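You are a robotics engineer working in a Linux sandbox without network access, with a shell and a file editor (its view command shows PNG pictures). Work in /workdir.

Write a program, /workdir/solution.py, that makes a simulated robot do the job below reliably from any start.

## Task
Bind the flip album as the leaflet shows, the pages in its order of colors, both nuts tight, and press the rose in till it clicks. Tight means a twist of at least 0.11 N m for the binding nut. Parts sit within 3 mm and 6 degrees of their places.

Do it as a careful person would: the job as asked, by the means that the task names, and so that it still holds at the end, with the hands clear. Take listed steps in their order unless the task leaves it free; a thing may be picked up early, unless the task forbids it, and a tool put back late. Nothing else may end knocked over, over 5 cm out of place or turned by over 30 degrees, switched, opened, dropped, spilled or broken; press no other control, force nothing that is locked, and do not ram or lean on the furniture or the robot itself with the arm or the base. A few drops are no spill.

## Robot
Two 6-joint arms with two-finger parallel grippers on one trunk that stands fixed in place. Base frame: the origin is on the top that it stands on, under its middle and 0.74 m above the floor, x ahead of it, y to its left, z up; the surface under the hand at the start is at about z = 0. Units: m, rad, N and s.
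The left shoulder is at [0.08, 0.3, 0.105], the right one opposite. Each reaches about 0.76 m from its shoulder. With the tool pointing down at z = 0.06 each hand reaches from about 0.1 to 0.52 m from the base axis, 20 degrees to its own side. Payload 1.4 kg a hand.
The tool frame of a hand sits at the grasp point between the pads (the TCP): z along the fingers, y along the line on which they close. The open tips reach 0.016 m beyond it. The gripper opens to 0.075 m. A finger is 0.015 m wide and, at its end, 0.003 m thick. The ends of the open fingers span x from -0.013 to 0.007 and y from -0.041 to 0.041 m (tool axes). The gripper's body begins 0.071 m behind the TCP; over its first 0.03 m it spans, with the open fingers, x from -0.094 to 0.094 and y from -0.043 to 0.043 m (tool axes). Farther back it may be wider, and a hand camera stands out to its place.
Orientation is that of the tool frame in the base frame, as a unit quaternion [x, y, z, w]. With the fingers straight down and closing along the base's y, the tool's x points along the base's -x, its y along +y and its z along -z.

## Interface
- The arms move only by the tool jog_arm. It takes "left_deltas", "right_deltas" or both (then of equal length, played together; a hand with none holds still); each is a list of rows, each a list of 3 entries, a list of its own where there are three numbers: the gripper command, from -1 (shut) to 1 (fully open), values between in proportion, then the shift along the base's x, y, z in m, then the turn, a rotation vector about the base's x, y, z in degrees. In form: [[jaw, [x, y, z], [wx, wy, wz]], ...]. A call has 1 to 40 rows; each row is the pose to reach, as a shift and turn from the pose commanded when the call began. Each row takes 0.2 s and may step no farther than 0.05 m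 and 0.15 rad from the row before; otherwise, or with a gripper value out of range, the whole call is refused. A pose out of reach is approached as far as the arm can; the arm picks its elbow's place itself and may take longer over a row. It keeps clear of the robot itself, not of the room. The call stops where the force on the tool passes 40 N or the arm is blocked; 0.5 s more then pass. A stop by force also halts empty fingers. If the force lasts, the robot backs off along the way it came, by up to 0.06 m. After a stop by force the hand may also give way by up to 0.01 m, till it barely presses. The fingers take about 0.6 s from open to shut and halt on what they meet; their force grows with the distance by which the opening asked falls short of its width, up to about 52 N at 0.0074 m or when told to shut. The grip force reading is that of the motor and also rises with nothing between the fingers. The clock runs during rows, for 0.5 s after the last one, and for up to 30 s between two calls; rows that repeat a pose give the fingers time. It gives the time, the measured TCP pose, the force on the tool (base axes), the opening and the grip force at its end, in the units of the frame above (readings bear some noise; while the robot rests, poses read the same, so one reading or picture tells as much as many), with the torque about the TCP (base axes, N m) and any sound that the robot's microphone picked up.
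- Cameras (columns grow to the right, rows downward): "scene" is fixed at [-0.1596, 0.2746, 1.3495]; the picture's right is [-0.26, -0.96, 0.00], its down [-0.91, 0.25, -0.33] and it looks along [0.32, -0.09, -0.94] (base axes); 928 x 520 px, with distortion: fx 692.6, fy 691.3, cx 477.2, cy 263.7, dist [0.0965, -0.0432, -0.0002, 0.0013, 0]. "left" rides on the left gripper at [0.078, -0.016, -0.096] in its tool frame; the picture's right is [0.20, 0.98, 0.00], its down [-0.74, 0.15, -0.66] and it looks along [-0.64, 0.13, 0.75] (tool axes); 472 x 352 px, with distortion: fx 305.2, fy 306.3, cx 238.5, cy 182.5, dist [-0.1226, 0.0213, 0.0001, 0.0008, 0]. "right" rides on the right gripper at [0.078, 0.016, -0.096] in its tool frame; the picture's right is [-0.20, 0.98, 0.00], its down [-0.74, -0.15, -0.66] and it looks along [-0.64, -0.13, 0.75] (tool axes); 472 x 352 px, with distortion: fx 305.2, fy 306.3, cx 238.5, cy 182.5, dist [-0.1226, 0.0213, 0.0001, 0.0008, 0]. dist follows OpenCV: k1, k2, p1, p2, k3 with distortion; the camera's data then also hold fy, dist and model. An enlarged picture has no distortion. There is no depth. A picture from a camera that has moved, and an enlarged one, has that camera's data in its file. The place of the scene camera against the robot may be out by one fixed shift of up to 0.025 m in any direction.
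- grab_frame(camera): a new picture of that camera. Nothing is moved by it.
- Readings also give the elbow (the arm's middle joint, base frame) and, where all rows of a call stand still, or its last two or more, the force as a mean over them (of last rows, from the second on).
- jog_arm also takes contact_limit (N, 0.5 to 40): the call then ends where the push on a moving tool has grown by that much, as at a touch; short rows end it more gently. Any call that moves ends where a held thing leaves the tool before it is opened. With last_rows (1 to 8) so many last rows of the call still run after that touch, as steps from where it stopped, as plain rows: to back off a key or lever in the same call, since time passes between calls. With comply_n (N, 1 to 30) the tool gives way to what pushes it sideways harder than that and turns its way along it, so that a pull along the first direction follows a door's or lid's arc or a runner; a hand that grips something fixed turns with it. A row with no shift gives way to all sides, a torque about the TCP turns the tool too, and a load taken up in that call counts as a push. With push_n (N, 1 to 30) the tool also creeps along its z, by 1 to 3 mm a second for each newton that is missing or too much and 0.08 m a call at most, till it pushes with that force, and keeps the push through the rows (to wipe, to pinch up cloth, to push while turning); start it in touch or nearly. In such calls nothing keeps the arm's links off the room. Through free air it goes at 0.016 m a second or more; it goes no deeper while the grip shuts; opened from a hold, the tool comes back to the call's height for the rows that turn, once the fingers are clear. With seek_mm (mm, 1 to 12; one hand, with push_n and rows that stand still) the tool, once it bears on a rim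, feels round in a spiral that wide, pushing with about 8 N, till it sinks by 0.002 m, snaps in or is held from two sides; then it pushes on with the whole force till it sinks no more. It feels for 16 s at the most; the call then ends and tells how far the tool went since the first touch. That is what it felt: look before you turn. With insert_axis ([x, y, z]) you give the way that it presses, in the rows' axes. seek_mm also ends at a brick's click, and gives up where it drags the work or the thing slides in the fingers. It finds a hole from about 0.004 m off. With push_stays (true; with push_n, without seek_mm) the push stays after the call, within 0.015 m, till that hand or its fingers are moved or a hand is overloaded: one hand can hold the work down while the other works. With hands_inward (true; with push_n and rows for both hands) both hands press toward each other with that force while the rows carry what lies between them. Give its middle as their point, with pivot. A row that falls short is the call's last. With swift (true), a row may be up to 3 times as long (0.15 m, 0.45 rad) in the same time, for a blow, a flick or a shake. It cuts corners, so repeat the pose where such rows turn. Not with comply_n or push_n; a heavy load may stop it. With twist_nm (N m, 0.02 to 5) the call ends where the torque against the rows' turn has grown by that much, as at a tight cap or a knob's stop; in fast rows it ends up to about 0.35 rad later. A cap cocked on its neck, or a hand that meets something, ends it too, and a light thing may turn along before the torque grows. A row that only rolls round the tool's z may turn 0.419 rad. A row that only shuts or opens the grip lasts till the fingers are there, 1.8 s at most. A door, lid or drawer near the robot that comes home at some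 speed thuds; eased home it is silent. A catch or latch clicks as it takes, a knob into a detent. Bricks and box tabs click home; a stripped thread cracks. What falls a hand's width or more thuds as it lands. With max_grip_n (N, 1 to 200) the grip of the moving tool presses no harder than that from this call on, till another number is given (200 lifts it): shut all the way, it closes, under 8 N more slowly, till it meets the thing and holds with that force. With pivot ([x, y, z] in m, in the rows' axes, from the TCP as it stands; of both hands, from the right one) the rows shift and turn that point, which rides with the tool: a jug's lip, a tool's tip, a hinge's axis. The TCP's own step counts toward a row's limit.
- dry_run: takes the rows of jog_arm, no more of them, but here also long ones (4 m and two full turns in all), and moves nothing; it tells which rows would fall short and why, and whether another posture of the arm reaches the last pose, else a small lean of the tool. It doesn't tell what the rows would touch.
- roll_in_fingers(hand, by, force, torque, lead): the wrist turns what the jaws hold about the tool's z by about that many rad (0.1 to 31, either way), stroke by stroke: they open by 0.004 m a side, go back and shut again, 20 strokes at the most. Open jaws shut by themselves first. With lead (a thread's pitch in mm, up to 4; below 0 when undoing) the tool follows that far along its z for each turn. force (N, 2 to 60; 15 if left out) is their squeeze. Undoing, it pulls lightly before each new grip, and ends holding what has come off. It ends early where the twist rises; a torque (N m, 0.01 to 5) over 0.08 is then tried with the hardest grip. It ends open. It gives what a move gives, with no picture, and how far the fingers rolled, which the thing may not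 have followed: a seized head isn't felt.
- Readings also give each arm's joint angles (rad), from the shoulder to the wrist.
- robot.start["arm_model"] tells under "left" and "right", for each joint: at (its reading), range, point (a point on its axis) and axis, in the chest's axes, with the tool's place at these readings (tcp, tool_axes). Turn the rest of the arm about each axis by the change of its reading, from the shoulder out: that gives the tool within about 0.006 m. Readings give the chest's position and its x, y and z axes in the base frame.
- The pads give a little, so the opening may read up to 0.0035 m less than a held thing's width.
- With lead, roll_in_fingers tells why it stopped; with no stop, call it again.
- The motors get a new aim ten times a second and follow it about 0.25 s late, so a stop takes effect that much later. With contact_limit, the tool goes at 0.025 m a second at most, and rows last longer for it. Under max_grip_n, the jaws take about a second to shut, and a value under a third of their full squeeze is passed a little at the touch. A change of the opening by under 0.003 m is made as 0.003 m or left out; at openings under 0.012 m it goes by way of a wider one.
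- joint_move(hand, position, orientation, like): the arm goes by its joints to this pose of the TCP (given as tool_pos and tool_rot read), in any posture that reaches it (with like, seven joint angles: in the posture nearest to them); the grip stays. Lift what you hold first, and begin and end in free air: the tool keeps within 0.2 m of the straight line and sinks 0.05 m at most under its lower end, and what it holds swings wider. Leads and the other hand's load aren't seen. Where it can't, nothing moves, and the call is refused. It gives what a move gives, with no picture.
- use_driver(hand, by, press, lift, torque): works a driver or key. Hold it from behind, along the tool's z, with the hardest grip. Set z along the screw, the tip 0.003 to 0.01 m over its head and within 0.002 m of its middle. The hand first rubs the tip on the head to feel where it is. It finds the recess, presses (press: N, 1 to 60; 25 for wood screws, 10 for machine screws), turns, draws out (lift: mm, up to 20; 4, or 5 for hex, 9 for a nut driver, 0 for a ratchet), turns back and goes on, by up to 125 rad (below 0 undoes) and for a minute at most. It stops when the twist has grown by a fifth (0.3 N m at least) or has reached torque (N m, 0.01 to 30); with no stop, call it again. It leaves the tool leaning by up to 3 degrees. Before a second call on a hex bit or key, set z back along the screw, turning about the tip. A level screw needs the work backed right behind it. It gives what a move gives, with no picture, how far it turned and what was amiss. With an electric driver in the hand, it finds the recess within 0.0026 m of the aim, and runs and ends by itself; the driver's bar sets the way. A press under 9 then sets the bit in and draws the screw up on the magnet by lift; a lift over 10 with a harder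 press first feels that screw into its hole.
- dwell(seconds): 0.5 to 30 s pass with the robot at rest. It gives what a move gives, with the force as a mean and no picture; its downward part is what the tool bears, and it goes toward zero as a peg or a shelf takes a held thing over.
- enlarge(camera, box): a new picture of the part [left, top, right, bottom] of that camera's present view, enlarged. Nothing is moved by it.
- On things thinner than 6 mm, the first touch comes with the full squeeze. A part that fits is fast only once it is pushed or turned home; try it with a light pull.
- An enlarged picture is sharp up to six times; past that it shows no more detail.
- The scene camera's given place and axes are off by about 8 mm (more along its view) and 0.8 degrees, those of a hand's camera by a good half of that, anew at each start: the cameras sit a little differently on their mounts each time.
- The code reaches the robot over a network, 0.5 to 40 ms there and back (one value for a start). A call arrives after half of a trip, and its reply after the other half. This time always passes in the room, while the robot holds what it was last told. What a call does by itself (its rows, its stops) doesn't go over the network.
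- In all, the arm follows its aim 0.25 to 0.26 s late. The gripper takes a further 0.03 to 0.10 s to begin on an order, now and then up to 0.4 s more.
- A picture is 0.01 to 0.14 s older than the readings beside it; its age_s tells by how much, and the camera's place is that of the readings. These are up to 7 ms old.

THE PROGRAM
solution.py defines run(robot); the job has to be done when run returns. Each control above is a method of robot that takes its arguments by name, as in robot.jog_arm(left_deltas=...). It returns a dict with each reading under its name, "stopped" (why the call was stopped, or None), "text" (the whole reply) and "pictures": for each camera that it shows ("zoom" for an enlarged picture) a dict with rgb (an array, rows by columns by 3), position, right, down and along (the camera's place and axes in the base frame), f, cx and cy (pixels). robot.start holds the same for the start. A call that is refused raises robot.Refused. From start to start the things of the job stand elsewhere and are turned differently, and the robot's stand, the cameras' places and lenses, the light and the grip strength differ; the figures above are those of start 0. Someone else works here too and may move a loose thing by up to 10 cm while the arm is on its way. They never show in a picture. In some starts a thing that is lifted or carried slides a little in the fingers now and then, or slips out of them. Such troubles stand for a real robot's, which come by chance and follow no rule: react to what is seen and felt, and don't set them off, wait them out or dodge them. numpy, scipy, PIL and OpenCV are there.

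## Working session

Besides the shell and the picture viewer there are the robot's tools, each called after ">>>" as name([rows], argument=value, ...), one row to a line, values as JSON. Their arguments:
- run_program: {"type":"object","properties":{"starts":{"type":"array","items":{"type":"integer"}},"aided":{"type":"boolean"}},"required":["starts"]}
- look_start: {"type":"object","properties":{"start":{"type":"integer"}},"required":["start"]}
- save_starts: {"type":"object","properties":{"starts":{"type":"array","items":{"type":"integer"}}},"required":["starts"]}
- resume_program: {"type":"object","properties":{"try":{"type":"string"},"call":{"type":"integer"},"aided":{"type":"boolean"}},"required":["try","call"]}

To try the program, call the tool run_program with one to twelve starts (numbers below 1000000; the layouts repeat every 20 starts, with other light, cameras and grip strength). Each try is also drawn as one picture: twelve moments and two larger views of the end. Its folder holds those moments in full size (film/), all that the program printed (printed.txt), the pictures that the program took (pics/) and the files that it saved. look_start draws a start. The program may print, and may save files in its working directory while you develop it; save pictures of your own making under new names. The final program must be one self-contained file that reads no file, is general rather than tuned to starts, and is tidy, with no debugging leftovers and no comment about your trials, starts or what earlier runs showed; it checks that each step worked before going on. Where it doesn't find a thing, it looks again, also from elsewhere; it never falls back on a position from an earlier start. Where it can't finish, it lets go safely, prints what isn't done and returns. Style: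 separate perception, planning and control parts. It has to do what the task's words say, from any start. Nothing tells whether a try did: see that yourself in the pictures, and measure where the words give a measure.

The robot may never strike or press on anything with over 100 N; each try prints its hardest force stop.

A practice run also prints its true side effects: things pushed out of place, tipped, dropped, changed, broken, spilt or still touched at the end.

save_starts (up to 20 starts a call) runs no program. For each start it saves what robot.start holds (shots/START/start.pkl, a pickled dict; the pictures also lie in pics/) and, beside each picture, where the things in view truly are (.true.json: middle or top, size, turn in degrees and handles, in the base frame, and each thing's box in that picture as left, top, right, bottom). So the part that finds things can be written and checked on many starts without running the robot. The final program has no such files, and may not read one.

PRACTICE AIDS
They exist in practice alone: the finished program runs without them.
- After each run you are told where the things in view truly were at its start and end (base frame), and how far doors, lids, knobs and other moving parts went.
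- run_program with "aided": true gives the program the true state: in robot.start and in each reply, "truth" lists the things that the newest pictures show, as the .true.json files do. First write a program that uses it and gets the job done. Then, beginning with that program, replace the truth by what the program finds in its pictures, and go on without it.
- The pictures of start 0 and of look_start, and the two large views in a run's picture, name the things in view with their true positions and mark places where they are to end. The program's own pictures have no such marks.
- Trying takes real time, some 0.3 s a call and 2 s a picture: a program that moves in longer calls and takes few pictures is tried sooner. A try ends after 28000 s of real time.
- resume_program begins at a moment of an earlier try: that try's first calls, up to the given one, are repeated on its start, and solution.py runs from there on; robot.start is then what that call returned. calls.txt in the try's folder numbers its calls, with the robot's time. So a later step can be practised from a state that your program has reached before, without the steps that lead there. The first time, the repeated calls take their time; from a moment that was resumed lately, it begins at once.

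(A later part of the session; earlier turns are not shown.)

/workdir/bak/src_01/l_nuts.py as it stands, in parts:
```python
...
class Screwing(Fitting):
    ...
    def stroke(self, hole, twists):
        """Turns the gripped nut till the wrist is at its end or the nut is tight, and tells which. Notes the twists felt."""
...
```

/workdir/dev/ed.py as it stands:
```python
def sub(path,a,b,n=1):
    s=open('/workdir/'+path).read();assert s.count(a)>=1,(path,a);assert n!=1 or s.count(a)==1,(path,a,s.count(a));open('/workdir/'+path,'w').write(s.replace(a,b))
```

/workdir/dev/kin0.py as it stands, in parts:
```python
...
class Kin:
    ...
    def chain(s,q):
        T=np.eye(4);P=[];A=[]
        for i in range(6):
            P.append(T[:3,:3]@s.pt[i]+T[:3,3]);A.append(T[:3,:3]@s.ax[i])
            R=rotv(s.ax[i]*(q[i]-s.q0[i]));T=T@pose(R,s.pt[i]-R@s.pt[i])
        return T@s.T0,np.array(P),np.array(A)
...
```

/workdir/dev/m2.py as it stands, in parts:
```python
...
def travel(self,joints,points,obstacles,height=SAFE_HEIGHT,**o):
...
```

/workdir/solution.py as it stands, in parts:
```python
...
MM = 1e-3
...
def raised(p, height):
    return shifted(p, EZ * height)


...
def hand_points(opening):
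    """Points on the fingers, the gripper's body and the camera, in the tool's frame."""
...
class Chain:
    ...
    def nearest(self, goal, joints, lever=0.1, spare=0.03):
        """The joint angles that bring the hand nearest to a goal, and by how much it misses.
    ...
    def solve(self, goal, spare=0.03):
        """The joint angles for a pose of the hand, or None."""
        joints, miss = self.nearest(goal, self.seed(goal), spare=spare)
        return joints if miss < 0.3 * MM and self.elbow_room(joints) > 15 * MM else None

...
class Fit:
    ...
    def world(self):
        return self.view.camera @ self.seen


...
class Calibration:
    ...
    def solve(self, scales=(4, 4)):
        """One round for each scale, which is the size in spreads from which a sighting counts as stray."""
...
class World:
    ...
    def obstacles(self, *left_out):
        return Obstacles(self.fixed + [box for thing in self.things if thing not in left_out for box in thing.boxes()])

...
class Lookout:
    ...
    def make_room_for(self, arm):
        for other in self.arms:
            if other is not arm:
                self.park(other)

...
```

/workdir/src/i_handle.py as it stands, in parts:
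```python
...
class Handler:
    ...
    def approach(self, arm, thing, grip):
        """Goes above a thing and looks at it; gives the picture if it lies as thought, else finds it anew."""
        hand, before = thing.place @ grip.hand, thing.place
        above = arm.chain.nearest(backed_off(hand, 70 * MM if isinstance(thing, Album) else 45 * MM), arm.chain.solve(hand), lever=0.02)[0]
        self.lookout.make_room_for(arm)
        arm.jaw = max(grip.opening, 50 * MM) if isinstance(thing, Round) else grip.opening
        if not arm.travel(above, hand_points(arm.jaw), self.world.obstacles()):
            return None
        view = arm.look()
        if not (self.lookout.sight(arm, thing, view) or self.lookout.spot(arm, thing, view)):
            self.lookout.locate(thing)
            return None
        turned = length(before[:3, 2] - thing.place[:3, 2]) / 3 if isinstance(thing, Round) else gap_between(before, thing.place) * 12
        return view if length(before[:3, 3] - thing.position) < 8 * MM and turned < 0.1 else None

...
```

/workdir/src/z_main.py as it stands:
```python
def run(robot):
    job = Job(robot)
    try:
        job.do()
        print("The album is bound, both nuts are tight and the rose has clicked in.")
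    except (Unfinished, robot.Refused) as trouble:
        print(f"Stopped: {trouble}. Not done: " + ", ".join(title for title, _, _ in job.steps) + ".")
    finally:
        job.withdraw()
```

View /workdir/v/a.png

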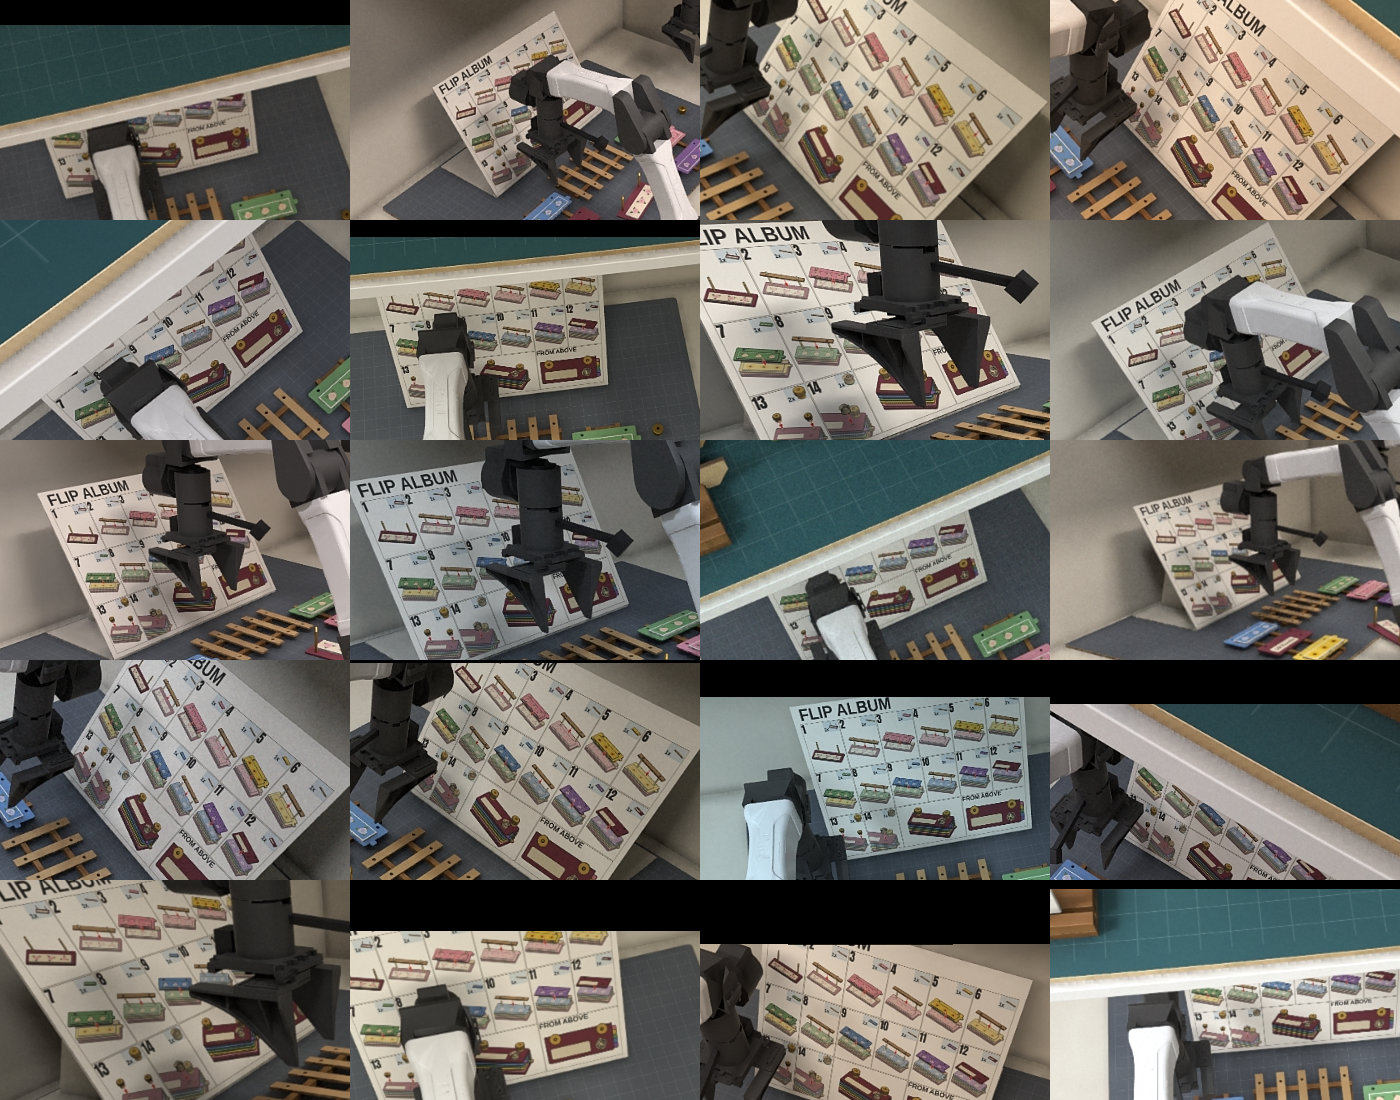

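```bash
cd /workdir; cat dev/build.sh dev/lint.py; cat src/a_geometry.py src/c_view.py
```

```text
#!/bin/bash
cd /workdir; if [ -z "$1" ]; then cat src/[a-z]_*.py > solution.py; else cat src/[a-y]_*.py dev/hooks.py $1 > solution.py; fi; python3 -m py_compile solution.py && wc -l solution.py
import ast,builtins,sys,re,collections
src=open('/workdir/solution.py').read();tree=ast.parse(src)
defined=set(dir(builtins))
for n in ast.walk(tree):
    if isinstance(n,(ast.FunctionDef,ast.ClassDef)): defined.add(n.name)
    elif isinstance(n,ast.Name) and isinstance(n.ctx,ast.Store): defined.add(n.id)
    elif isinstance(n,ast.arg): defined.add(n.arg)
    elif isinstance(n,ast.alias): defined.add((n.asname or n.name).split('.')[0])
    elif isinstance(n,ast.ExceptHandler) and n.name: defined.add(n.name)
used=collections.Counter()
for n in ast.walk(tree):
    if isinstance(n,ast.Name) and isinstance(n.ctx,ast.Load):
        used[n.id]+=1
        if n.id not in defined: print('undefined',n.id,n.lineno)
    if isinstance(n,ast.Attribute) and isinstance(n.ctx,ast.Load): used[n.attr]+=1
attrs={n.attr for n in ast.walk(tree) if isinstance(n,ast.Attribute) and isinstance(n.ctx,ast.Store)}|defined
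import numpy as np,cv2
known=set(dir(np))|set(dir(cv2))|set(dir(np.ndarray))|set(dir(list))|set(dir(dict))|set(dir(str))|set(dir(set))|set(dir(np.linalg))
print('unknown attrs',sorted({n.attr for n in ast.walk(tree) if isinstance(n,ast.Attribute) and n.attr not in attrs|known}))
top=[n.name for n in ast.walk(tree) if isinstance(n,(ast.FunctionDef,ast.ClassDef))]+[t.id for n in tree.body if isinstance(n,ast.Assign) for t in n.targets if isinstance(t,ast.Name)]
print('unused',[n for n in top if not used[n] and not n.startswith('__')])
"""Binds the flip album: stacks spacers, pages and cover on the posts, tightens both nuts, presses the rose in.

Parts of this file: geometry, part models, perception, calibration, planning, control, the job.
Poses are 4 x 4 matrices in metres. The world frame has the table top at z = 0.
"""
import copy
import functools
import itertools
import weakref

import cv2
import numpy as np
from scipy.spatial.transform import Rotation

# ---------------------------------------------------------------------------------------------- geometry

MM = 1e-3
DEG = np.pi / 180
EX, EY, EZ = np.eye(3)


def turn(vector):
    return cv2.Rodrigues(np.asarray(vector, float))[0]


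def turn_vector(rotation):
    axis = np.array([rotation[2, 1] - rotation[1, 2], rotation[0, 2] - rotation[2, 0], rotation[1, 0] - rotation[0, 1]])
    cosine, sine = (np.trace(rotation) - 1) / 2, np.sqrt(axis @ axis) / 2
    if cosine < -0.99:
        return Rotation.from_matrix(rotation).as_rotvec()
    return axis / 2 * (np.arctan2(sine, cosine) / sine if sine > 1e-9 else 1.0)


def pose(rotation=None, position=(0, 0, 0)):
    result = np.eye(4)
    if rotation is not None:
        result[:3, :3] = rotation
    result[:3, 3] = position
    return result


def flat_pose(x, y, z, yaw):
    return pose(turn(EZ * yaw), (x, y, z))


def inverse(p):
    return pose(p[:3, :3].T, -p[:3, :3].T @ p[:3, 3])


def apply(p, points):
    return np.asarray(points, float) @ p[:3, :3].T + p[:3, 3]


def lowest(p, points):
    return float(apply(p, points)[:, 2].min())


def shifted(p, offset):
    return pose(p[:3, :3], p[:3, 3] + offset)


def raised(p, height):
    return shifted(p, EZ * height)


def pose_from(vector):
    return pose(turn(vector[3:]), vector[:3])


def pose_vector(p):
    return np.r_[p[:3, 3], turn_vector(p[:3, :3])]


def between(a, b, part):
    rotation = turn(turn_vector(b[:3, :3] @ a[:3, :3].T) * part) @ a[:3, :3]
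    return pose(rotation, a[:3, 3] + (b[:3, 3] - a[:3, 3]) * part)


def gap_between(a, b, lever=0.04):
    gap = pose_vector(inverse(a) @ b)
    return length(np.r_[gap[:3], gap[3:] * lever])


def nearest_rotation(matrix):
    u, _, vt = np.linalg.svd(matrix)
    return u @ vt


def yaw_of(p):
    return np.arctan2(p[1, 0], p[0, 0])


def tilt_of(p):
    return np.arccos(np.clip(p[2, 2], -1, 1))


def levelled(p, z=None):
    return flat_pose(p[0, 3], p[1, 3], p[2, 3] if z is None else z, yaw_of(p))


def wrap(angle):
    return (angle + np.pi) % (2 * np.pi) - np.pi


def unit(vector):
    return vector / (np.linalg.norm(vector, axis=-1, keepdims=True) + 1e-12)


def length(vector):
    return float(np.linalg.norm(vector))


def skew(v):
    return np.array([[0, -v[2], v[1]], [v[2], 0, -v[0]], [-v[1], v[0], 0]])


def adjoint(p):
    """Carries a small motion (shift, turn) from the frame p to the frame that p is given in."""
    result = np.zeros((6, 6))
    result[:3, :3] = result[3:, 3:] = p[:3, :3]
    result[:3, 3:] = skew(p[:3, 3]) @ p[:3, :3]
    return result


def pose_information(*spreads):
    return np.diag(1 / np.square(spreads))


# -------------------------------------------------------------------------------------------- perception

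# Hue with its spread in degrees, least and greatest saturation, least chroma.
COLOURS = {"red": (350, 24, 0.22, 2, 0.07), "yellow": (49, 11, 0.40, 2, 0.16), "green": (110, 38, 0.20, 2, 0.08),
           "blue": (213, 16, 0.29, 2, 0.13), "purple": (275, 26, 0.22, 2, 0.08), "wood": (32, 11, 0.32, 2, 0.11),
           "brass": (46, 19, 0.34, 2, 0.08), "leaf": (100, 42, 0.20, 2, 0.02), "paper": (34, 22, 0.12, 0.52, 0.012)}
FINGER_TINT = np.array([1.076, 1.0, 0.931])


def hue_saturation_value(colours):
    hsv = cv2.cvtColor(np.asarray(colours, np.float32).reshape(1, -1, 3) / 255, cv2.COLOR_RGB2HSV)
    return np.moveaxis(hsv.reshape(np.shape(colours)), -1, 0)


def ramp(values, middle, width):
    return np.clip((values - middle) / width + 0.5, 0, 1)


def colour_score(colours, name):
    h, s, v = hue_saturation_value(colours)
    if name == "hole":
        return ramp(-v, -0.68 * np.median(v[colour_score(colours, "brass") >= min(0.5, colour_score(colours, "brass").max())]), 0.1)
    hue, spread, least, greatest, chroma = COLOURS[name]
    off, shade = np.abs((h - hue + 180) % 360 - 180), np.maximum(1 - v / 0.4, 0)
    return (ramp(-off, -spread, 0.6 * spread) * ramp(s, least, 0.1) * ramp(-s, -greatest - 0.25 * shade, 0.1)
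            * ramp(s * v, chroma, 0.6 * chroma))


class View:
    """One picture with its lens, the camera's pose in the world and a mask of what the hand hides."""

    def __init__(self, picture, camera=None):
        self.rgb = np.ascontiguousarray(picture["rgb"])
        self.image = self.rgb.astype(np.float32)
        self.height, self.width = self.rgb.shape[:2]
        self.focal = np.array([picture["f"], picture.get("fy", picture["f"])], float)
        self.centre = np.array([picture["cx"], picture["cy"]], float)
        self.dist = np.array(picture.get("dist", np.zeros(5)), float)
        axes = nearest_rotation(np.array([picture["right"], picture["down"], picture["along"]], float).T)
        self.reported = pose(axes, picture["position"])
        self.camera = self.reported if camera is None else camera
        self.hidden = np.zeros((self.height, self.width), np.uint8)
        self.joints, self.opening = None, FULL_OPENING

    def pixels(self, points):
        """Projects points given in the camera's frame."""
        depth = np.maximum(points[..., 2], 1e-3)
        x, y = points[..., 0] / depth, points[..., 1] / depth
        k1, k2, p1, p2, k3 = self.dist
        r2 = np.minimum(x * x + y * y, 1.6)
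        gain = 1 + r2 * (k1 + r2 * (k2 + r2 * k3))
        bent = np.stack([x * gain + 2 * p1 * x * y + p2 * (r2 + 2 * x * x),
                         y * gain + p1 * (r2 + 2 * y * y) + 2 * p2 * x * y], -1)
        return bent * self.focal + self.centre

    def project(self, points):
        return self.pixels(apply(inverse(self.camera), points))

    def rays(self, pixels):
        """Unit rays in the camera's frame."""
        lens = np.array([[self.focal[0], 0, self.centre[0]], [0, self.focal[1], self.centre[1]], [0, 0, 1]])
        flat = cv2.undistortPoints(np.asarray(pixels, float).reshape(-1, 1, 2), lens, self.dist)[:, 0]
        return unit(np.c_[flat, np.ones(len(flat))])

    def on_plane(self, pixels, z):
        rays = self.rays(pixels) @ self.camera[:3, :3].T
        return self.camera[:3, 3] + rays * ((z - self.camera[2, 3]) / np.minimum(rays[:, 2], -1e-3))[:, None]

    def sample(self, pixels, image=None):
        image = self.image if image is None else image
        grid = pixels.reshape(len(pixels), -1, 2).astype(np.float32)
        values = cv2.remap(image, grid[..., 0], grid[..., 1], cv2.INTER_LINEAR, borderMode=cv2.BORDER_REPLICATE)
        return values.reshape(pixels.shape[:-1] + image.shape[2:])

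    def shows(self, pixels, border=4, hidden=None):
        hidden = self.hidden if hidden is None else hidden
        u, v = pixels[..., 0], pixels[..., 1]
        inside = (u > border) & (u < self.width - 1 - border) & (v > border) & (v < self.height - 1 - border)
        return inside & (hidden[np.clip(v, 0, self.height - 1).astype(int), np.clip(u, 0, self.width - 1).astype(int)] == 0)

    def hide(self, points, margin=3, mask=None):
        """Masks the convex hull of points given in the camera's frame."""
        mask = self.hidden if mask is None else mask
        hull = cv2.convexHull(np.clip(self.pixels(points), -4000, 4000).round().astype(np.int32))
        cv2.fillConvexPoly(mask, hull, 1)
        cv2.polylines(mask, [hull], True, 1, 2 * margin + 1)

    def covers(self, body, points):
        """Which of the points lie in the picture within the outline of a body, given by points of its own."""
        hull = cv2.convexHull(self.project(body).astype(np.float32))
        return np.array([cv2.pointPolygonTest(hull, tuple(pixel), True) > -2 for pixel in self.project(points)])

    def clutter(self, points):
        """For each point: 0 where the picture shows bare table or mat behind it, 1 where it shows something coloured."""
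        pixels = self.project(points)
        _, saturation, value = hue_saturation_value(self.sample(pixels[:, None])[:, 0])
        return np.where(self.shows(pixels), ramp(saturation, 0.38, 0.1) * ramp(saturation * value, 0.07, 0.04), 0.4)

    def is_bare(self, points):
        """Whether the picture shows one plain surface at all these points."""
        pixels = self.project(points)
        brightness = self.sample(pixels[:, None])[:, 0].mean(1)
        return self.shows(pixels).all() and self.clutter(points).max() < 0.5 and brightness.max() < 1.7 * brightness.min()

    def hide_fingers(self, mount):
        self.hidden[:] = 0
        pieces = [on_finger(section_corners(FINGER_SECTIONS[index:index + 2]), side, self.opening)
                  for index in range(len(FINGER_SECTIONS) - 1) for side in (-1, 1)]
        for piece in pieces + [PALM]:
            self.hide(apply(inverse(mount), piece))


def edge_profiles(view, pixels, normals, reach):
    """Colours across edges in steps of half a pixel, from 3 pixels before the reach to 3 beyond it."""
    steps = np.arange(-reach - 3, reach + 3.01, 0.5)
    along = np.c_[-normals[:, 1], normals[:, 0]]
    grid = (pixels[:, None, None] + steps[None, :, None, None] * normals[:, None, None]
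            + np.array([-1, 0, 1])[None, None, :, None] * along[:, None, None])
    return view.sample(grid).mean(2)


def strongest_edges(profiles, likeness, reach):
    """Offset and strength of the clearest step in each profile that has the wanted colour just before it."""
    slope = np.linalg.norm(profiles[:, 2:] - profiles[:, :-2], axis=2)
    offsets = np.arange(-reach, reach + 0.01, 0.5)
    step = slope[:, 5:-5]
    score = (np.minimum(step, 30) + 0.02 * step) * likeness[:, 3:-9] * np.exp(-0.5 * (offsets / reach) ** 2)
    rows, best = np.arange(len(score))[:, None], score.argmax(1) + 5
    for _ in range(2):
        best = np.clip(best + slope[rows, best[:, None] + [-1, 0, 1]].argmax(1) - 1, 3, slope.shape[1] - 4)
    peak = slope[rows, best[:, None] + np.arange(-3, 4)]
    peak = np.maximum(peak - 0.5 * peak[:, 3:4], 0)
    return (best - 5) * 0.5 - reach + peak @ (np.arange(-3, 4) * 0.5) / (peak.sum(1) + 1e-6), score.max(1)


def colour_likeness(colours, wanted):
    """Near 1 for the wanted colour, also in shade."""
    ratio = np.log(colours + 12) - np.log(wanted + 12)
    shade = ratio.mean(-1)
    return np.exp(-((ratio - shade[..., None]) ** 2).sum(-1) / 0.22 ** 2 - (shade / 0.7) ** 2)


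class Matches:
    """Model points with the picture edges found for them. Points of one edge form a group."""

    GROUP_STEP = 20

    def __init__(self, points, targets, normals, weights, expected, groups=None):
        self.points, self.targets, self.normals = points, targets, normals
        self.weights, self.expected = weights, expected
        self.groups = np.zeros(len(points), int) if groups is None else groups

    @staticmethod
    def joined(many, group_step=GROUP_STEP):
        fields = [np.concatenate([getattr(part, field) for part in many])
                  for field in ("points", "targets", "normals", "weights", "expected")]
        return Matches(*fields, np.concatenate([part.groups + group_step * index for index, part in enumerate(many)]))

    def errors(self, view, seen):
        return ((self.targets - view.pixels(apply(seen, self.points))) * self.normals).sum(1)

    def slopes(self, view, seen):
        """How each error falls with a small shift and turn of the model in its own frame."""
        moved = view.pixels(apply(seen, self.points + np.vstack([np.zeros(3), np.eye(3) * 1e-5])[:, None]))
        shift = ((moved[1:] - moved[0]) * self.normals).sum(2).T / 1e-5
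        return np.c_[shift, np.cross(self.points, shift)]


def match_board(view, board, seen, reach, place=None, hidden=None):
    """Looks for the edges of a board that lies at place within a model which the camera sees at seen."""
    place = np.eye(4) if place is None else place
    edges, where = board.edges, seen @ place
    toward = inverse(where)[:3, 3] - edges.points
    pixels, ahead, inside, foot = view.pixels(apply(where, edges.points + np.stack(
        [0 * edges.inward, np.cross(EZ, edges.inward) * 1e-4, edges.inward * 1e-4, -np.outer(edges.wall, EZ)])))
    normals = unit(ahead - pixels)[:, ::-1] * (-1, 1)
    normals *= -np.sign(((inside - pixels) * normals).sum(1))[:, None]
    wall_width = ((foot - pixels) * normals).sum(1) * np.where(edges.on_print, -1, 1)
    expected = (view.shows(pixels, hidden=hidden) & (toward[:, 2] > 0.15 * np.linalg.norm(toward, axis=1))
                & ~(edges.on_print & (wall_width > 0.5)) & ~board.obscured(toward))
    colours = view.sample((pixels - normals * (reach / 2 + 2.5))[:, None])[:, 0]
    plain = expected & ~edges.on_print & (colour_score(colours, board.colour) > 0.3)
    weights, offsets = np.zeros((2, len(pixels)))
    if plain.sum() >= 6:
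        profiles = edge_profiles(view, pixels, normals, reach)
        offsets, strength = strongest_edges(profiles, colour_likeness(profiles, np.median(colours[plain], 0)), reach)
        weights = edges.weight * np.where(wall_width > 0.5, 0.3, 1.0) * (expected & (strength > 2.5))
    return Matches(apply(place, edges.points), pixels + normals * offsets[:, None], normals, weights, expected, edges.group)


class Fit:
    """A model's pose in the camera's frame, with how well the picture bears it out."""

    def __init__(self, view, seen, matches, model):
        self.view, self.seen, self.matches, self.model = view, seen, matches, model
        self.errors = matches.errors(view, seen)
        self.good = (matches.weights > 0) & (np.abs(self.errors) < 0.9)
        self.count = int(self.good.sum())
        self.extent = self.count / len(self.good)
        shown = np.bincount(matches.groups, matches.expected)
        found = np.bincount(matches.groups, self.good)
        self.share = float((found / np.maximum(shown, 8)).sum() / max(np.minimum(shown / 8, 1).sum(), 1))
        slopes = matches.slopes(view, seen)
        self.information = slopes.T @ (slopes * (matches.weights * self.good)[:, None]) / EDGE_NOISE ** 2
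        flat = np.ix_([0, 1, 5], [0, 1, 5])
        self.spread = float(np.sqrt(np.linalg.inv((self.information + LOOSE_PRIOR)[flat]).diagonal() @ [1, 1, 0.05 ** 2]))

    @property
    def world(self):
        return self.view.camera @ self.seen


EDGE_NOISE = 0.7
LOOSE_PRIOR = pose_information(0.03, 0.03, 0.03, 0.15, 0.15, 0.3)


def fit_edges(view, match, seen, reaches, prior=None, information=LOOSE_PRIOR, model=None):
    """Moves a model till its edges lie on those in the picture. match(seen, reach) finds the edges."""
    prior = seen if prior is None else prior
    for reach in reaches:
        matches = match(seen, reach)
        if not matches.weights.any():
            break
        for scale in (reach, 0.6 * reach, 0.4 * reach):
            errors, slopes = matches.errors(view, seen), matches.slopes(view, seen)
            weights = matches.weights / (1 + (errors / scale) ** 2) ** 2 / EDGE_NOISE ** 2
            pull = slopes.T @ (weights * errors) + information @ pose_vector(inverse(seen) @ prior)
            seen = seen @ pose_from(np.linalg.solve(slopes.T @ (slopes * weights[:, None]) + information, pull))
    return Fit(view, seen, matches, model)


def fit_board(view, board, seen, reaches=(8, 5, 3, 2), **prior):
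    return fit_edges(view, lambda at, reach: match_board(view, board, at, reach), seen, reaches, model=board, **prior)
```

```bash
cd /workdir; cat src/d_boards.py src/d_turned.py src/e_calibration.py
```

```text
def finger_edges(view, seen, opening):
    """Points on the outline of both fingers, with their pixels and outward normals."""
    spans = ((0.1, 0.9, 14), (0.1, 0.88, 9), (0.45, 0.55, 2), (0.25, 0.8, 4), (0.1, 0.75, 16))
    segment = np.concatenate([np.full(span[2], index) for index, span in enumerate(spans)])
    along = np.concatenate([np.linspace(*span) for span in spans])[:, None]
    steps = np.diff(FINGER_OUTLINE, axis=0)[segment]
    points, ahead = (np.vstack([on_finger(FINGER_OUTLINE[segment] + steps * (along + extra), side, opening)
                                for side in (-1, 1)]) for extra in (0, 0.01))
    pixels = view.pixels(apply(seen, points))
    tangents = unit(view.pixels(apply(seen, ahead)) - pixels)
    return points, pixels, np.c_[tangents[:, 1], -tangents[:, 0]] * np.repeat([1, -1], len(segment))[:, None]


def white_balance(views):
    """Gains that take a camera's colour cast out, by the grey of the fingers."""
    fingers = cv2.erode(views[0].hidden, np.ones((21, 21), np.uint8)) > 0
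    fingers[int(0.85 * len(fingers)):] = False
    gains = FINGER_TINT / np.mean([view.rgb[fingers].mean(0) for view in views], 0)
    return (gains / gains.mean()).astype(np.float32)


def locate_mount(views, given):
    """The camera's true pose on the hand, from the dark fingers before the blend of many backgrounds."""
    blend = copy.copy(views[0])
    blend.image = np.mean([view.image for view in views], 0)
    blend.hidden = np.zeros_like(blend.hidden)
    grey = np.log(blend.image.mean(2) + 10)
    points, pixels, normals = finger_edges(blend, inverse(given), blend.opening)
    shifts = np.mgrid[-14:14.1, -14:14.1, -14:14.1:2].reshape(3, -1).T * MM
    moved = blend.pixels(apply(inverse(given), points + shifts[:, None]))
    contrast = blend.sample(moved + 2 * normals, grey) - blend.sample(moved - 2 * normals, grey)

    def match(seen, reach):
        points, pixels, normals = finger_edges(blend, seen, blend.opening)
        profiles = edge_profiles(blend, pixels, normals, reach)
        darkness = profiles.mean(2).min(1, keepdims=True) + 10
        offsets, strength = strongest_edges(profiles, (darkness / (profiles.mean(2) + 10)) ** 2, reach)
        shown = blend.shows(pixels) & (pixels[:, 1] < 0.8 * blend.height)
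        return Matches(points, pixels + normals * offsets[:, None], normals, 1.0 * (shown & (strength > 2.5)), shown)

    seen = inverse(given) @ pose(None, shifts[np.minimum(contrast, 0.5).sum(1).argmax()])
    return fit_edges(blend, match, seen, (4, 3, 2), information=pose_information(*np.repeat([0.01, 0.4 * DEG], 3)))


class Plan:
    """A picture laid flat on a level plane."""

    STEP = 2 * MM
    RANGE = 0.42

    def __init__(self, view, z):
        self.view, self.z = view, z
        cells = np.arange(-self.RANGE, self.RANGE, 5 * self.STEP)
        points = self.points(view.camera[0, 3] + cells, view.camera[1, 3] + cells)
        shown = points[self.shown(points)]
        low, high = (shown.min(0) - 0.04, shown.max(0) + 0.04) if len(shown) else (np.zeros(3), np.full(3, 0.1))
        self.grid = self.points(np.arange(low[0], high[0], self.STEP), np.arange(low[1], high[1], self.STEP))
        self.known = self.shown(self.grid)
        self.colours = view.sample(view.project(self.grid))

    def points(self, xs, ys):
        x, y = np.meshgrid(xs, ys)
        return np.stack([x, y, np.full_like(x, self.z)], -1)

    def shown(self, points):
        local = apply(inverse(self.view.camera), points)
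        distance = np.linalg.norm(local, axis=-1)
        return (local[..., 2] > 0.62 * distance) & (distance < self.RANGE) & self.view.shows(self.view.pixels(local))


@functools.lru_cache(maxsize=None)
def board_stencil(half_width, degrees, lined):
    """Weights on a plan's cells: positive on a board's rim, less so within, negative around it and on a light lining."""
    x, y = np.meshgrid(*[np.arange(-39, 40) * Plan.STEP] * 2)
    cosine, sine = np.cos(degrees * DEG), np.sin(degrees * DEG)
    along, across = x * cosine + y * sine, y * cosine - x * sine
    inside = np.minimum(HALF_LENGTH - np.abs(along), half_width - np.abs(across))
    weights = np.clip(inside / (2 * MM), -1, 1) * (inside > -7 * MM)
    if lined:
        on_lining = np.minimum(56 * MM - np.abs(along), 16 * MM - np.abs(across + 8 * MM))
        weights = np.where(on_lining > -1 * MM, -0.3 * (on_lining > 3 * MM), weights)
    else:
        weights[inside > 9 * MM] = 0.15
    return (weights / np.abs(weights).sum()).astype(np.float32)


def board_guesses(plan, board, count):
    """Likely poses of a board by its colour and outline."""
    score = ((2 * colour_score(plan.colours, board.colour) - 1) * plan.known).astype(np.float32)
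    if (score > 0).sum() < 80:
        return []
    angles = range(0, 360 if board.lined else 180, 5)
    fits = np.array([cv2.filter2D(score, -1, board_stencil(board.half_width, angle, board.lined), borderType=cv2.BORDER_CONSTANT)
                     for angle in angles])
    best, guesses = fits.max(0), []
    while len(guesses) < count and best.max() > 0.33:
        cell = np.unravel_index(best.argmax(), best.shape)
        guess = flat_pose(*plan.grid[cell][:2], plan.z - board.thickness, angles[fits[(slice(None), *cell)].argmax()] * DEG)
        local = np.abs(apply(inverse(guess), plan.grid))
        best[(local[..., 0] < HALF_LENGTH) & (local[..., 1] < 2 * board.half_width + 6 * MM)] = 0
        guesses.append(guess)
    return guesses


def looks_right(view, board, seen):
    """Whether the colours within the outline are those of the board."""
    for points, wanted in ((board.coloured, True), (board.light, False)):
        pixels = view.pixels(apply(seen, points))
        pixels = pixels[view.shows(pixels)]
        if len(pixels) > 2 and np.mean((colour_score(view.sample(pixels[:, None]), board.colour) > 0.2) == wanted) < 0.65:
            return False
    return True


def lying_prior(slack):
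    """How far a board on the table is taken to be from a guess; slack is for an arm not yet calibrated."""
    return pose_information(0.02, 0.02, 8 * MM * slack, 2.5 * DEG * slack, 2.5 * DEG * slack, 0.3)


def find_boards(view, names, slack=1.0, height=0.012, share=0.84):
    """Fits of those of the named boards that a picture shows clearly."""
    plan, guesses, found = Plan(view, height + 3 * MM), {}, []
    for board in (BOARDS[name] for name in names):
        kind = board.colour, board.lined
        if kind not in guesses:
            guesses[kind] = board_guesses(plan, board, 6 if board.name == "spacer" else 3)
        for guess in guesses[kind]:
            for yaw in (0,) if board.name == "spacer" else (0, np.pi):
                seen = inverse(view.camera) @ guess @ flat_pose(0, 0, 0, yaw)
                fit = fit_board(view, board, seen, (9, 6, 4, 2.5, 2), information=lying_prior(slack))
                if (fit.share > share and fit.extent > 0.4 and fit.spread < 1.0 * MM
                        and looks_right(view, board, fit.seen) and abs(fit.world[2, 3] - height) < 0.02 * slack):
                    found.append(fit)
    kept = []
    for fit in sorted(found, key=lambda fit: -fit.share):
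        if all(length(fit.world[:3, 3] - other.world[:3, 3]) > 15 * MM for other in kept):
            kept.append(fit)
    return kept


def turned_outline(profile, eye):
    """Points on the outline that a convex turned piece has from an eye, each with the outline's direction."""
    steps = np.diff(profile, axis=0)
    normals, out = unit(steps[:, ::-1] * (1, -1)), ring(32 if profile[:, 0].max() > 4 * MM else 16)
    level = normals[:, 0] * profile[:-1, 0] - normals[:, 1] * (eye[2] - profile[:-1, 1])
    facing = np.outer(normals[:, 0], out @ eye[:2]) > level[:, None]
    corner, spoke = np.nonzero(facing[:-1] != facing[1:])
    rims = profile[corner + 1]
    rows = [np.c_[rims[:, :1] * out[spoke], rims[:, 1], -out[spoke, 1], out[spoke, 0], np.zeros(len(spoke))]]
    for start, step, across, limit in zip(profile, steps, normals[:, 0] * length(eye[:2]), level):
        if abs(limit) < abs(across):
            for angle in np.arctan2(eye[1], eye[0]) + np.arccos(limit / across) * np.array([-1, 1]):
                spread = np.array([[np.cos(angle), np.sin(angle), 0], EZ])
                count = int(length(step) * length(unit(eye)[:2]) / (1.6 * MM))
                along = (np.arange(count)[:, None] + 0.5) / max(count, 1)
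                rows.append(np.c_[(start + step * along) @ spread, np.tile(unit(step @ spread), (count, 1))])
    rows = np.vstack(rows)
    return rows[:, :3], rows[:, 3:]


def silhouettes(view, pieces, seen):
    """The pieces with their hulls in the picture, the farthest first."""
    eye = inverse(seen)[2, 3]
    order = sorted(pieces, key=lambda piece: -max(piece.profile[0, 1] - eye, eye - piece.profile[-1, 1]))
    return [(piece, cv2.convexHull(view.pixels(apply(seen, turned_points(piece.profile))).astype(np.float32))) for piece in order]


def giving_way(profiles, colour):
    """High where a colour gives way to something else just ahead."""
    score = colour_score(profiles, colour)
    return (0.15 + 0.85 * score) * (1 - 0.7 * np.roll(score, -7, axis=1))


def match_outline(view, pieces, seen, reach, place=None, hidden=None):
    """Looks for the outline of a turned part that stands at place within a model which the camera sees at seen."""
    place = np.eye(4) if place is None else place
    where = seen @ place
    layers, matches = silhouettes(view, pieces, where), []
    scale = view.focal[0] / length(where[:3, 3])
    for index, (piece, own) in enumerate(layers):
        points, directions = turned_outline(piece.profile, inverse(where)[:3, 3])
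        pixels, ahead = view.pixels(apply(where, np.stack([points, points + directions * 1e-4])))
        normals = unit(ahead - pixels)[:, ::-1] * (-1, 1)
        normals *= np.sign(((pixels - own.mean(0)) * normals).sum(1))[:, None]
        covers = [hull for rank, (other, hull) in enumerate(layers) if rank > index or (rank < index and other.colour == piece.colour)]
        free = [all(cv2.pointPolygonTest(hull, tuple(pixel), True) < -0.7 for hull in covers) for pixel in pixels]
        expected = view.shows(pixels, hidden=hidden) & np.array(free, bool)
        tolerance = max(1.0, scale * max(piece.roughness, 0.25 * MM))
        offsets, strength = np.zeros((2, len(points)))
        if expected.any():
            span = np.ceil(min(reach * tolerance, max(reach, 4 * MM * scale)))
            profiles = edge_profiles(view, pixels, normals, span)
            offsets, strength = strongest_edges(profiles, giving_way(profiles, piece.colour), span)
        matches.append(Matches(apply(place, points), pixels + normals * offsets[:, None], normals / tolerance,
                               1.0 * (expected & (strength > 2.5)), expected, np.full(len(points), pieces.index(piece))))
    return Matches.joined(matches, 0)


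class Window:
    """The surroundings of a point in a picture, at a fixed scale, scored by the colours of a turned part."""

    CELL = 0.6 * MM
    SIZE = 121

    def __init__(self, view, part, point):
        self.view, self.part = view, part
        self.middle = view.pixels(point)
        self.step = self.CELL * view.focal[0] / point[2]
        cells = (np.mgrid[:self.SIZE, :self.SIZE].T - self.SIZE // 2) * self.step + self.middle
        colours = view.sample(cells, cv2.GaussianBlur(view.image, (0, 0), max(0.4 * self.step, 0.3)))
        self.known = view.shows(cells).astype(np.float32)
        self.scores = {colour: (colour_score(colours, colour) * self.known).astype(np.float32) for colour in part.main_colours}

    def regions(self, seen):
        """For each colour, the cells that the part fills with it and a band round them."""
        labels = np.zeros((self.SIZE, self.SIZE), np.uint8)
        colours = list(self.scores)
        for piece, hull in silhouettes(self.view, self.part.pieces, seen):
            corners = (((hull - self.middle) / self.step + self.SIZE // 2) * 8).round().astype(np.int32)
            cv2.fillConvexPoly(labels, corners, colours.index(piece.colour) + 1 if piece.colour in colours else 0, shift=3)
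        for index, colour in enumerate(colours):
            inside = (labels == index + 1).astype(np.uint8)
            around = (labels > 0).astype(np.uint8) if colour == "leaf" else inside
            band = cv2.dilate(around, cv2.getStructuringElement(cv2.MORPH_ELLIPSE, (11, 11))) - inside
            yield self.part.main_colours[colour], self.scores[colour], inside.astype(np.float32), band.astype(np.float32)

    def agreement(self, seen):
        """1 where the picture has just the part's colours at a pose, 0 or less where it has no trace of it."""
        gain = total = 1e-6
        for weight, score, inside, band in self.regions(seen):
            gain += weight * (score * (2 * inside - band) - inside * self.known).sum()
            total += weight * inside.sum()
        return float(gain / total)

    def best_shift(self, seen):
        """The pose moved across the line of sight to where its colours agree best, and by how much they do."""
        gain, core = 0, (slice(30, -30),) * 2
        for weight, score, inside, band in self.regions(seen):
            gain = gain + weight * (cv2.matchTemplate(score, (2 * inside - band)[core], cv2.TM_CCORR) - inside.sum())
        cell = np.array(np.unravel_index(gain.argmax(), gain.shape))[::-1] - 30
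        ray = self.view.rays(self.middle + cell * self.step)[0]
        return float(gain.max()), pose(seen[:3, :3], ray * length(seen[:3, 3]))


TURNED_PRIOR = pose_information(0.01, 0.01, 0.01, 15 * DEG, 15 * DEG, 1 * DEG)


def fit_turned(view, part, point, known=()):
    """The best fit of a part near a point of the world, in whatever way it lies, with how its colours agree.

    Known poses are tried besides the likeliest ones.
    """
    to_camera = inverse(view.camera)
    window = Window(view, part, apply(to_camera, point))
    guesses = sorted((window.best_shift(to_camera @ pose(rotation, point)) for rotation in part.attitudes), key=lambda guess: -guess[0])
    fits = [fit_edges(view, lambda at, reach: match_outline(view, part.pieces, at, reach), seen, (6, 4, 3, 2),
                      information=TURNED_PRIOR, model=part)
            for _, seen in guesses[:7] + [window.best_shift(to_camera @ place) for place in known]]
    for fit in fits:
        fit.agreement = window.agreement(fit.seen)
    return max(fits, key=lambda fit: fit.agreement + fit.share - 2 * part.unrest(fit.world))


def blobs(view, part, count=4):
    """Points at which a picture shows a spot of a part's size and colours, each with how much it stands out."""
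    plan = Plan(view, 15 * MM)
    logs = np.log(plan.colours + 8)
    shade = logs.mean(2, keepdims=True)
    features = np.dstack([4 * (logs - shade), 0.7 * shade])
    coloured = np.max([colour_score(plan.colours, colour) for colour in part.main_colours if colour != "hole"], 0)
    inner, fine = cv2.GaussianBlur(features, (0, 0), 2.0), cv2.GaussianBlur(features, (0, 0), 1.0)
    offsets = (ring(12) * 20 * MM / Plan.STEP).round().astype(int)
    contrasts = np.array([np.minimum(np.linalg.norm(inner - np.roll(fine, offset, (0, 1)), axis=2), 0.8)
                          * np.roll(plan.known, offset, (0, 1)) for offset in offsets])
    score = np.sort(contrasts, 0)[1:5].mean(0) * cv2.GaussianBlur(coloured * plan.known, (0, 0), 2.5) ** 2
    score = cv2.GaussianBlur(score, (0, 0), 1.0)
    peaks = np.argwhere((score >= cv2.dilate(score, np.ones((15, 15)))) & (score > 0.1))
    return sorted(((float(score[tuple(cell)]), plan.grid[tuple(cell)]) for cell in peaks), key=lambda blob: -blob[0])[:count]


def turned_candidates(view, part):
    """Places at which a wide picture may show a turned part, each with a score that is near 2 for a clear one."""
    fits = [(contrast, fit_turned(view, part, point)) for contrast, point in blobs(view, part) if contrast > 0.4]
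    return [(contrast + fit.agreement + fit.share / 2 - 20 * max(abs(fit.world[2, 3] - 0.025) - 0.025, 0),
             view.on_plane(view.project(fit.world[:3, 3]), np.clip(fit.world[2, 3], 0.012, 0.06))[0]) for contrast, fit in fits]


# ------------------------------------------------------------------------------------------- calibration

class Calibration:
    """Finds the errors of both arms from repeated sightings of boards that lie level at a known height."""

    JITTER = np.diag(np.repeat([0.5 * MM, 0.15 * DEG], 3) ** 2)
    DEPTH_SPREAD = 0.004

    def __init__(self, arms):
        self.arms, self.marks, self.sightings, self.first_fresh = arms, [], [], 0

    def clear(self):
        self.marks, self.sightings, self.first_fresh = [], [], 0

    def disturb(self):
        """Things have been touched, so that later sightings are no longer matched with earlier ones."""
        self.first_fresh = len(self.marks)

    def add(self, arm, fit, z, reach=4 * MM):
        """Notes a sighting and gives its mark. Within the reach it counts as one more of a board sighted before."""
        place = levelled(fit.world, z)
        for index, mark in list(enumerate(self.marks))[self.first_fresh:]:
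            if mark.model is fit.model and length(mark.position - place[:3, 3]) < reach:
                break
        else:
            index, mark = len(self.marks), Flat(fit.model, place)
            self.marks.append(mark)
        flip = flat_pose(0, 0, 0, np.pi if fit.model.name == "spacer" and mark.place[:2, 0] @ place[:2, 0] < 0 else 0)
        held = arm.mount @ fit.seen @ flip
        depth = np.r_[fit.matches.points[fit.good].mean(0) - inverse(fit.seen)[:3, 3], 0, 0, 0] * self.DEPTH_SPREAD
        own, hand = adjoint(flip), adjoint(inverse(held))
        spread = own @ (np.linalg.inv(fit.information + LOOSE_PRIOR) + np.outer(depth, depth)) @ own.T + hand @ self.JITTER @ hand.T
        self.sightings.append((self.arms.index(arm), fit.view.joints, held, np.linalg.inv(spread), index))
        return mark

    def solve(self, scales=(4, 4)):
        """One round for each scale, which is the size in spreads from which a sighting counts as stray."""
        size = len(CalibratedChain.USUAL)
        first_mark = size * len(self.arms)
        prior = np.r_[np.tile(CalibratedChain.SPREAD ** -2, len(self.arms)), np.ones(3 * len(self.marks))]
        for scale in scales:
            normal = np.diag(prior)
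            pull = prior * np.r_[np.concatenate([arm.chain.USUAL - arm.chain.errors for arm in self.arms]),
                                 np.zeros(3 * len(self.marks))]
            for arm, joints, held, information, mark in self.sightings:
                hand, slopes = self.arms[arm].chain.sensitivity(joints)
                to_mark = inverse(self.marks[mark].place)
                error = pose_vector(to_mark @ hand @ held)
                slopes = np.c_[adjoint(to_mark) @ slopes, -np.eye(6)[:, [0, 1, 5]]]
                weighted = slopes.T @ information / (1 + error @ information @ error / scale ** 2)
                at = np.r_[arm * size + np.arange(size), first_mark + 3 * mark + np.arange(3)]
                normal[np.ix_(at, at)] += weighted @ slopes
                pull[at] -= weighted @ error
            step = np.linalg.solve(normal, pull)
            for arm, change in zip(self.arms, step[:first_mark].reshape(-1, size)):
                arm.chain.adopt(arm.chain.errors + change)
            for mark, (x, y, yaw) in zip(self.marks, step[first_mark:].reshape(-1, 3)):
                mark.place = mark.place @ flat_pose(x, y, 0, yaw)
        for arm in self.arms:
            for view in arm.views:
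                view.camera = arm.chain.hand(view.joints) @ arm.mount
```

```bash
cd /workdir; cat > dev/final.py <<'EOF'
import ast,glob
src=''.join(open(f).read() for f in sorted(glob.glob('/workdir/src/[a-z]_*.py')))
lines=src.split('\n');drop=set()
for n in ast.walk(ast.parse(src)):
    if isinstance(n,ast.Expr) and isinstance(n.value,ast.Call) and isinstance(n.value.func,ast.Name) and n.value.func.id in('say','checkpoint'):
        drop|=set(range(n.lineno-1,n.end_lineno))
    if isinstance(n,ast.FunctionDef) and n.name=='offs': drop|=set(range(n.lineno-1,n.end_lineno+1))
out='\n'.join(l for i,l in enumerate(lines) if i not in drop).rstrip()+'\n'
open('/workdir/solution.py','w').write(out);compile(out,'solution.py','exec');print(len(out.split('\n')),'lines; longest',max(map(len,out.split('\n'))))
EOF
cat > /tmp/e.py <<'EOF'
exec(open('/workdir/dev/ed.py').read())
sub('src/i_handle.py','''        self.lookout.make_room_for(arm)
        arm.jaw = 0.0
        if stroke is None or not arm.travel(arm.chain.solve(raised(stroke[0], 15 * MM)), hand_points(0.0), self.world.obstacles()):
            return False
''','''        if stroke is None:
            return False
        above = arm.chain.nearest(raised(stroke[0], 15 * MM), arm.chain.solve(stroke[0]))[0]
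        self.lookout.make_room_for(arm)
        arm.jaw = 0.0
        if not arm.travel(above, hand_points(0.0), self.world.obstacles()):
            return False
''')
sub('src/z_main.py','except (Unfinished, robot.Refused) as trouble:','except Exception as trouble:')
EOF
python3 /tmp/e.py; python3 dev/final.py; python3 dev/lint.py; dev/build.sh dev/m2.py
```

```text
2595 lines; longest 143
unknown attrs ['Refused', 'WeakSet', 'as_matrix', 'as_rotvec', 'dry_run', 'enlarge', 'from_matrix', 'from_quat', 'grab_frame', 'islice', 'jog_arm', 'lru_cache', 'product']
unused ['run']
2734 solution.py
```

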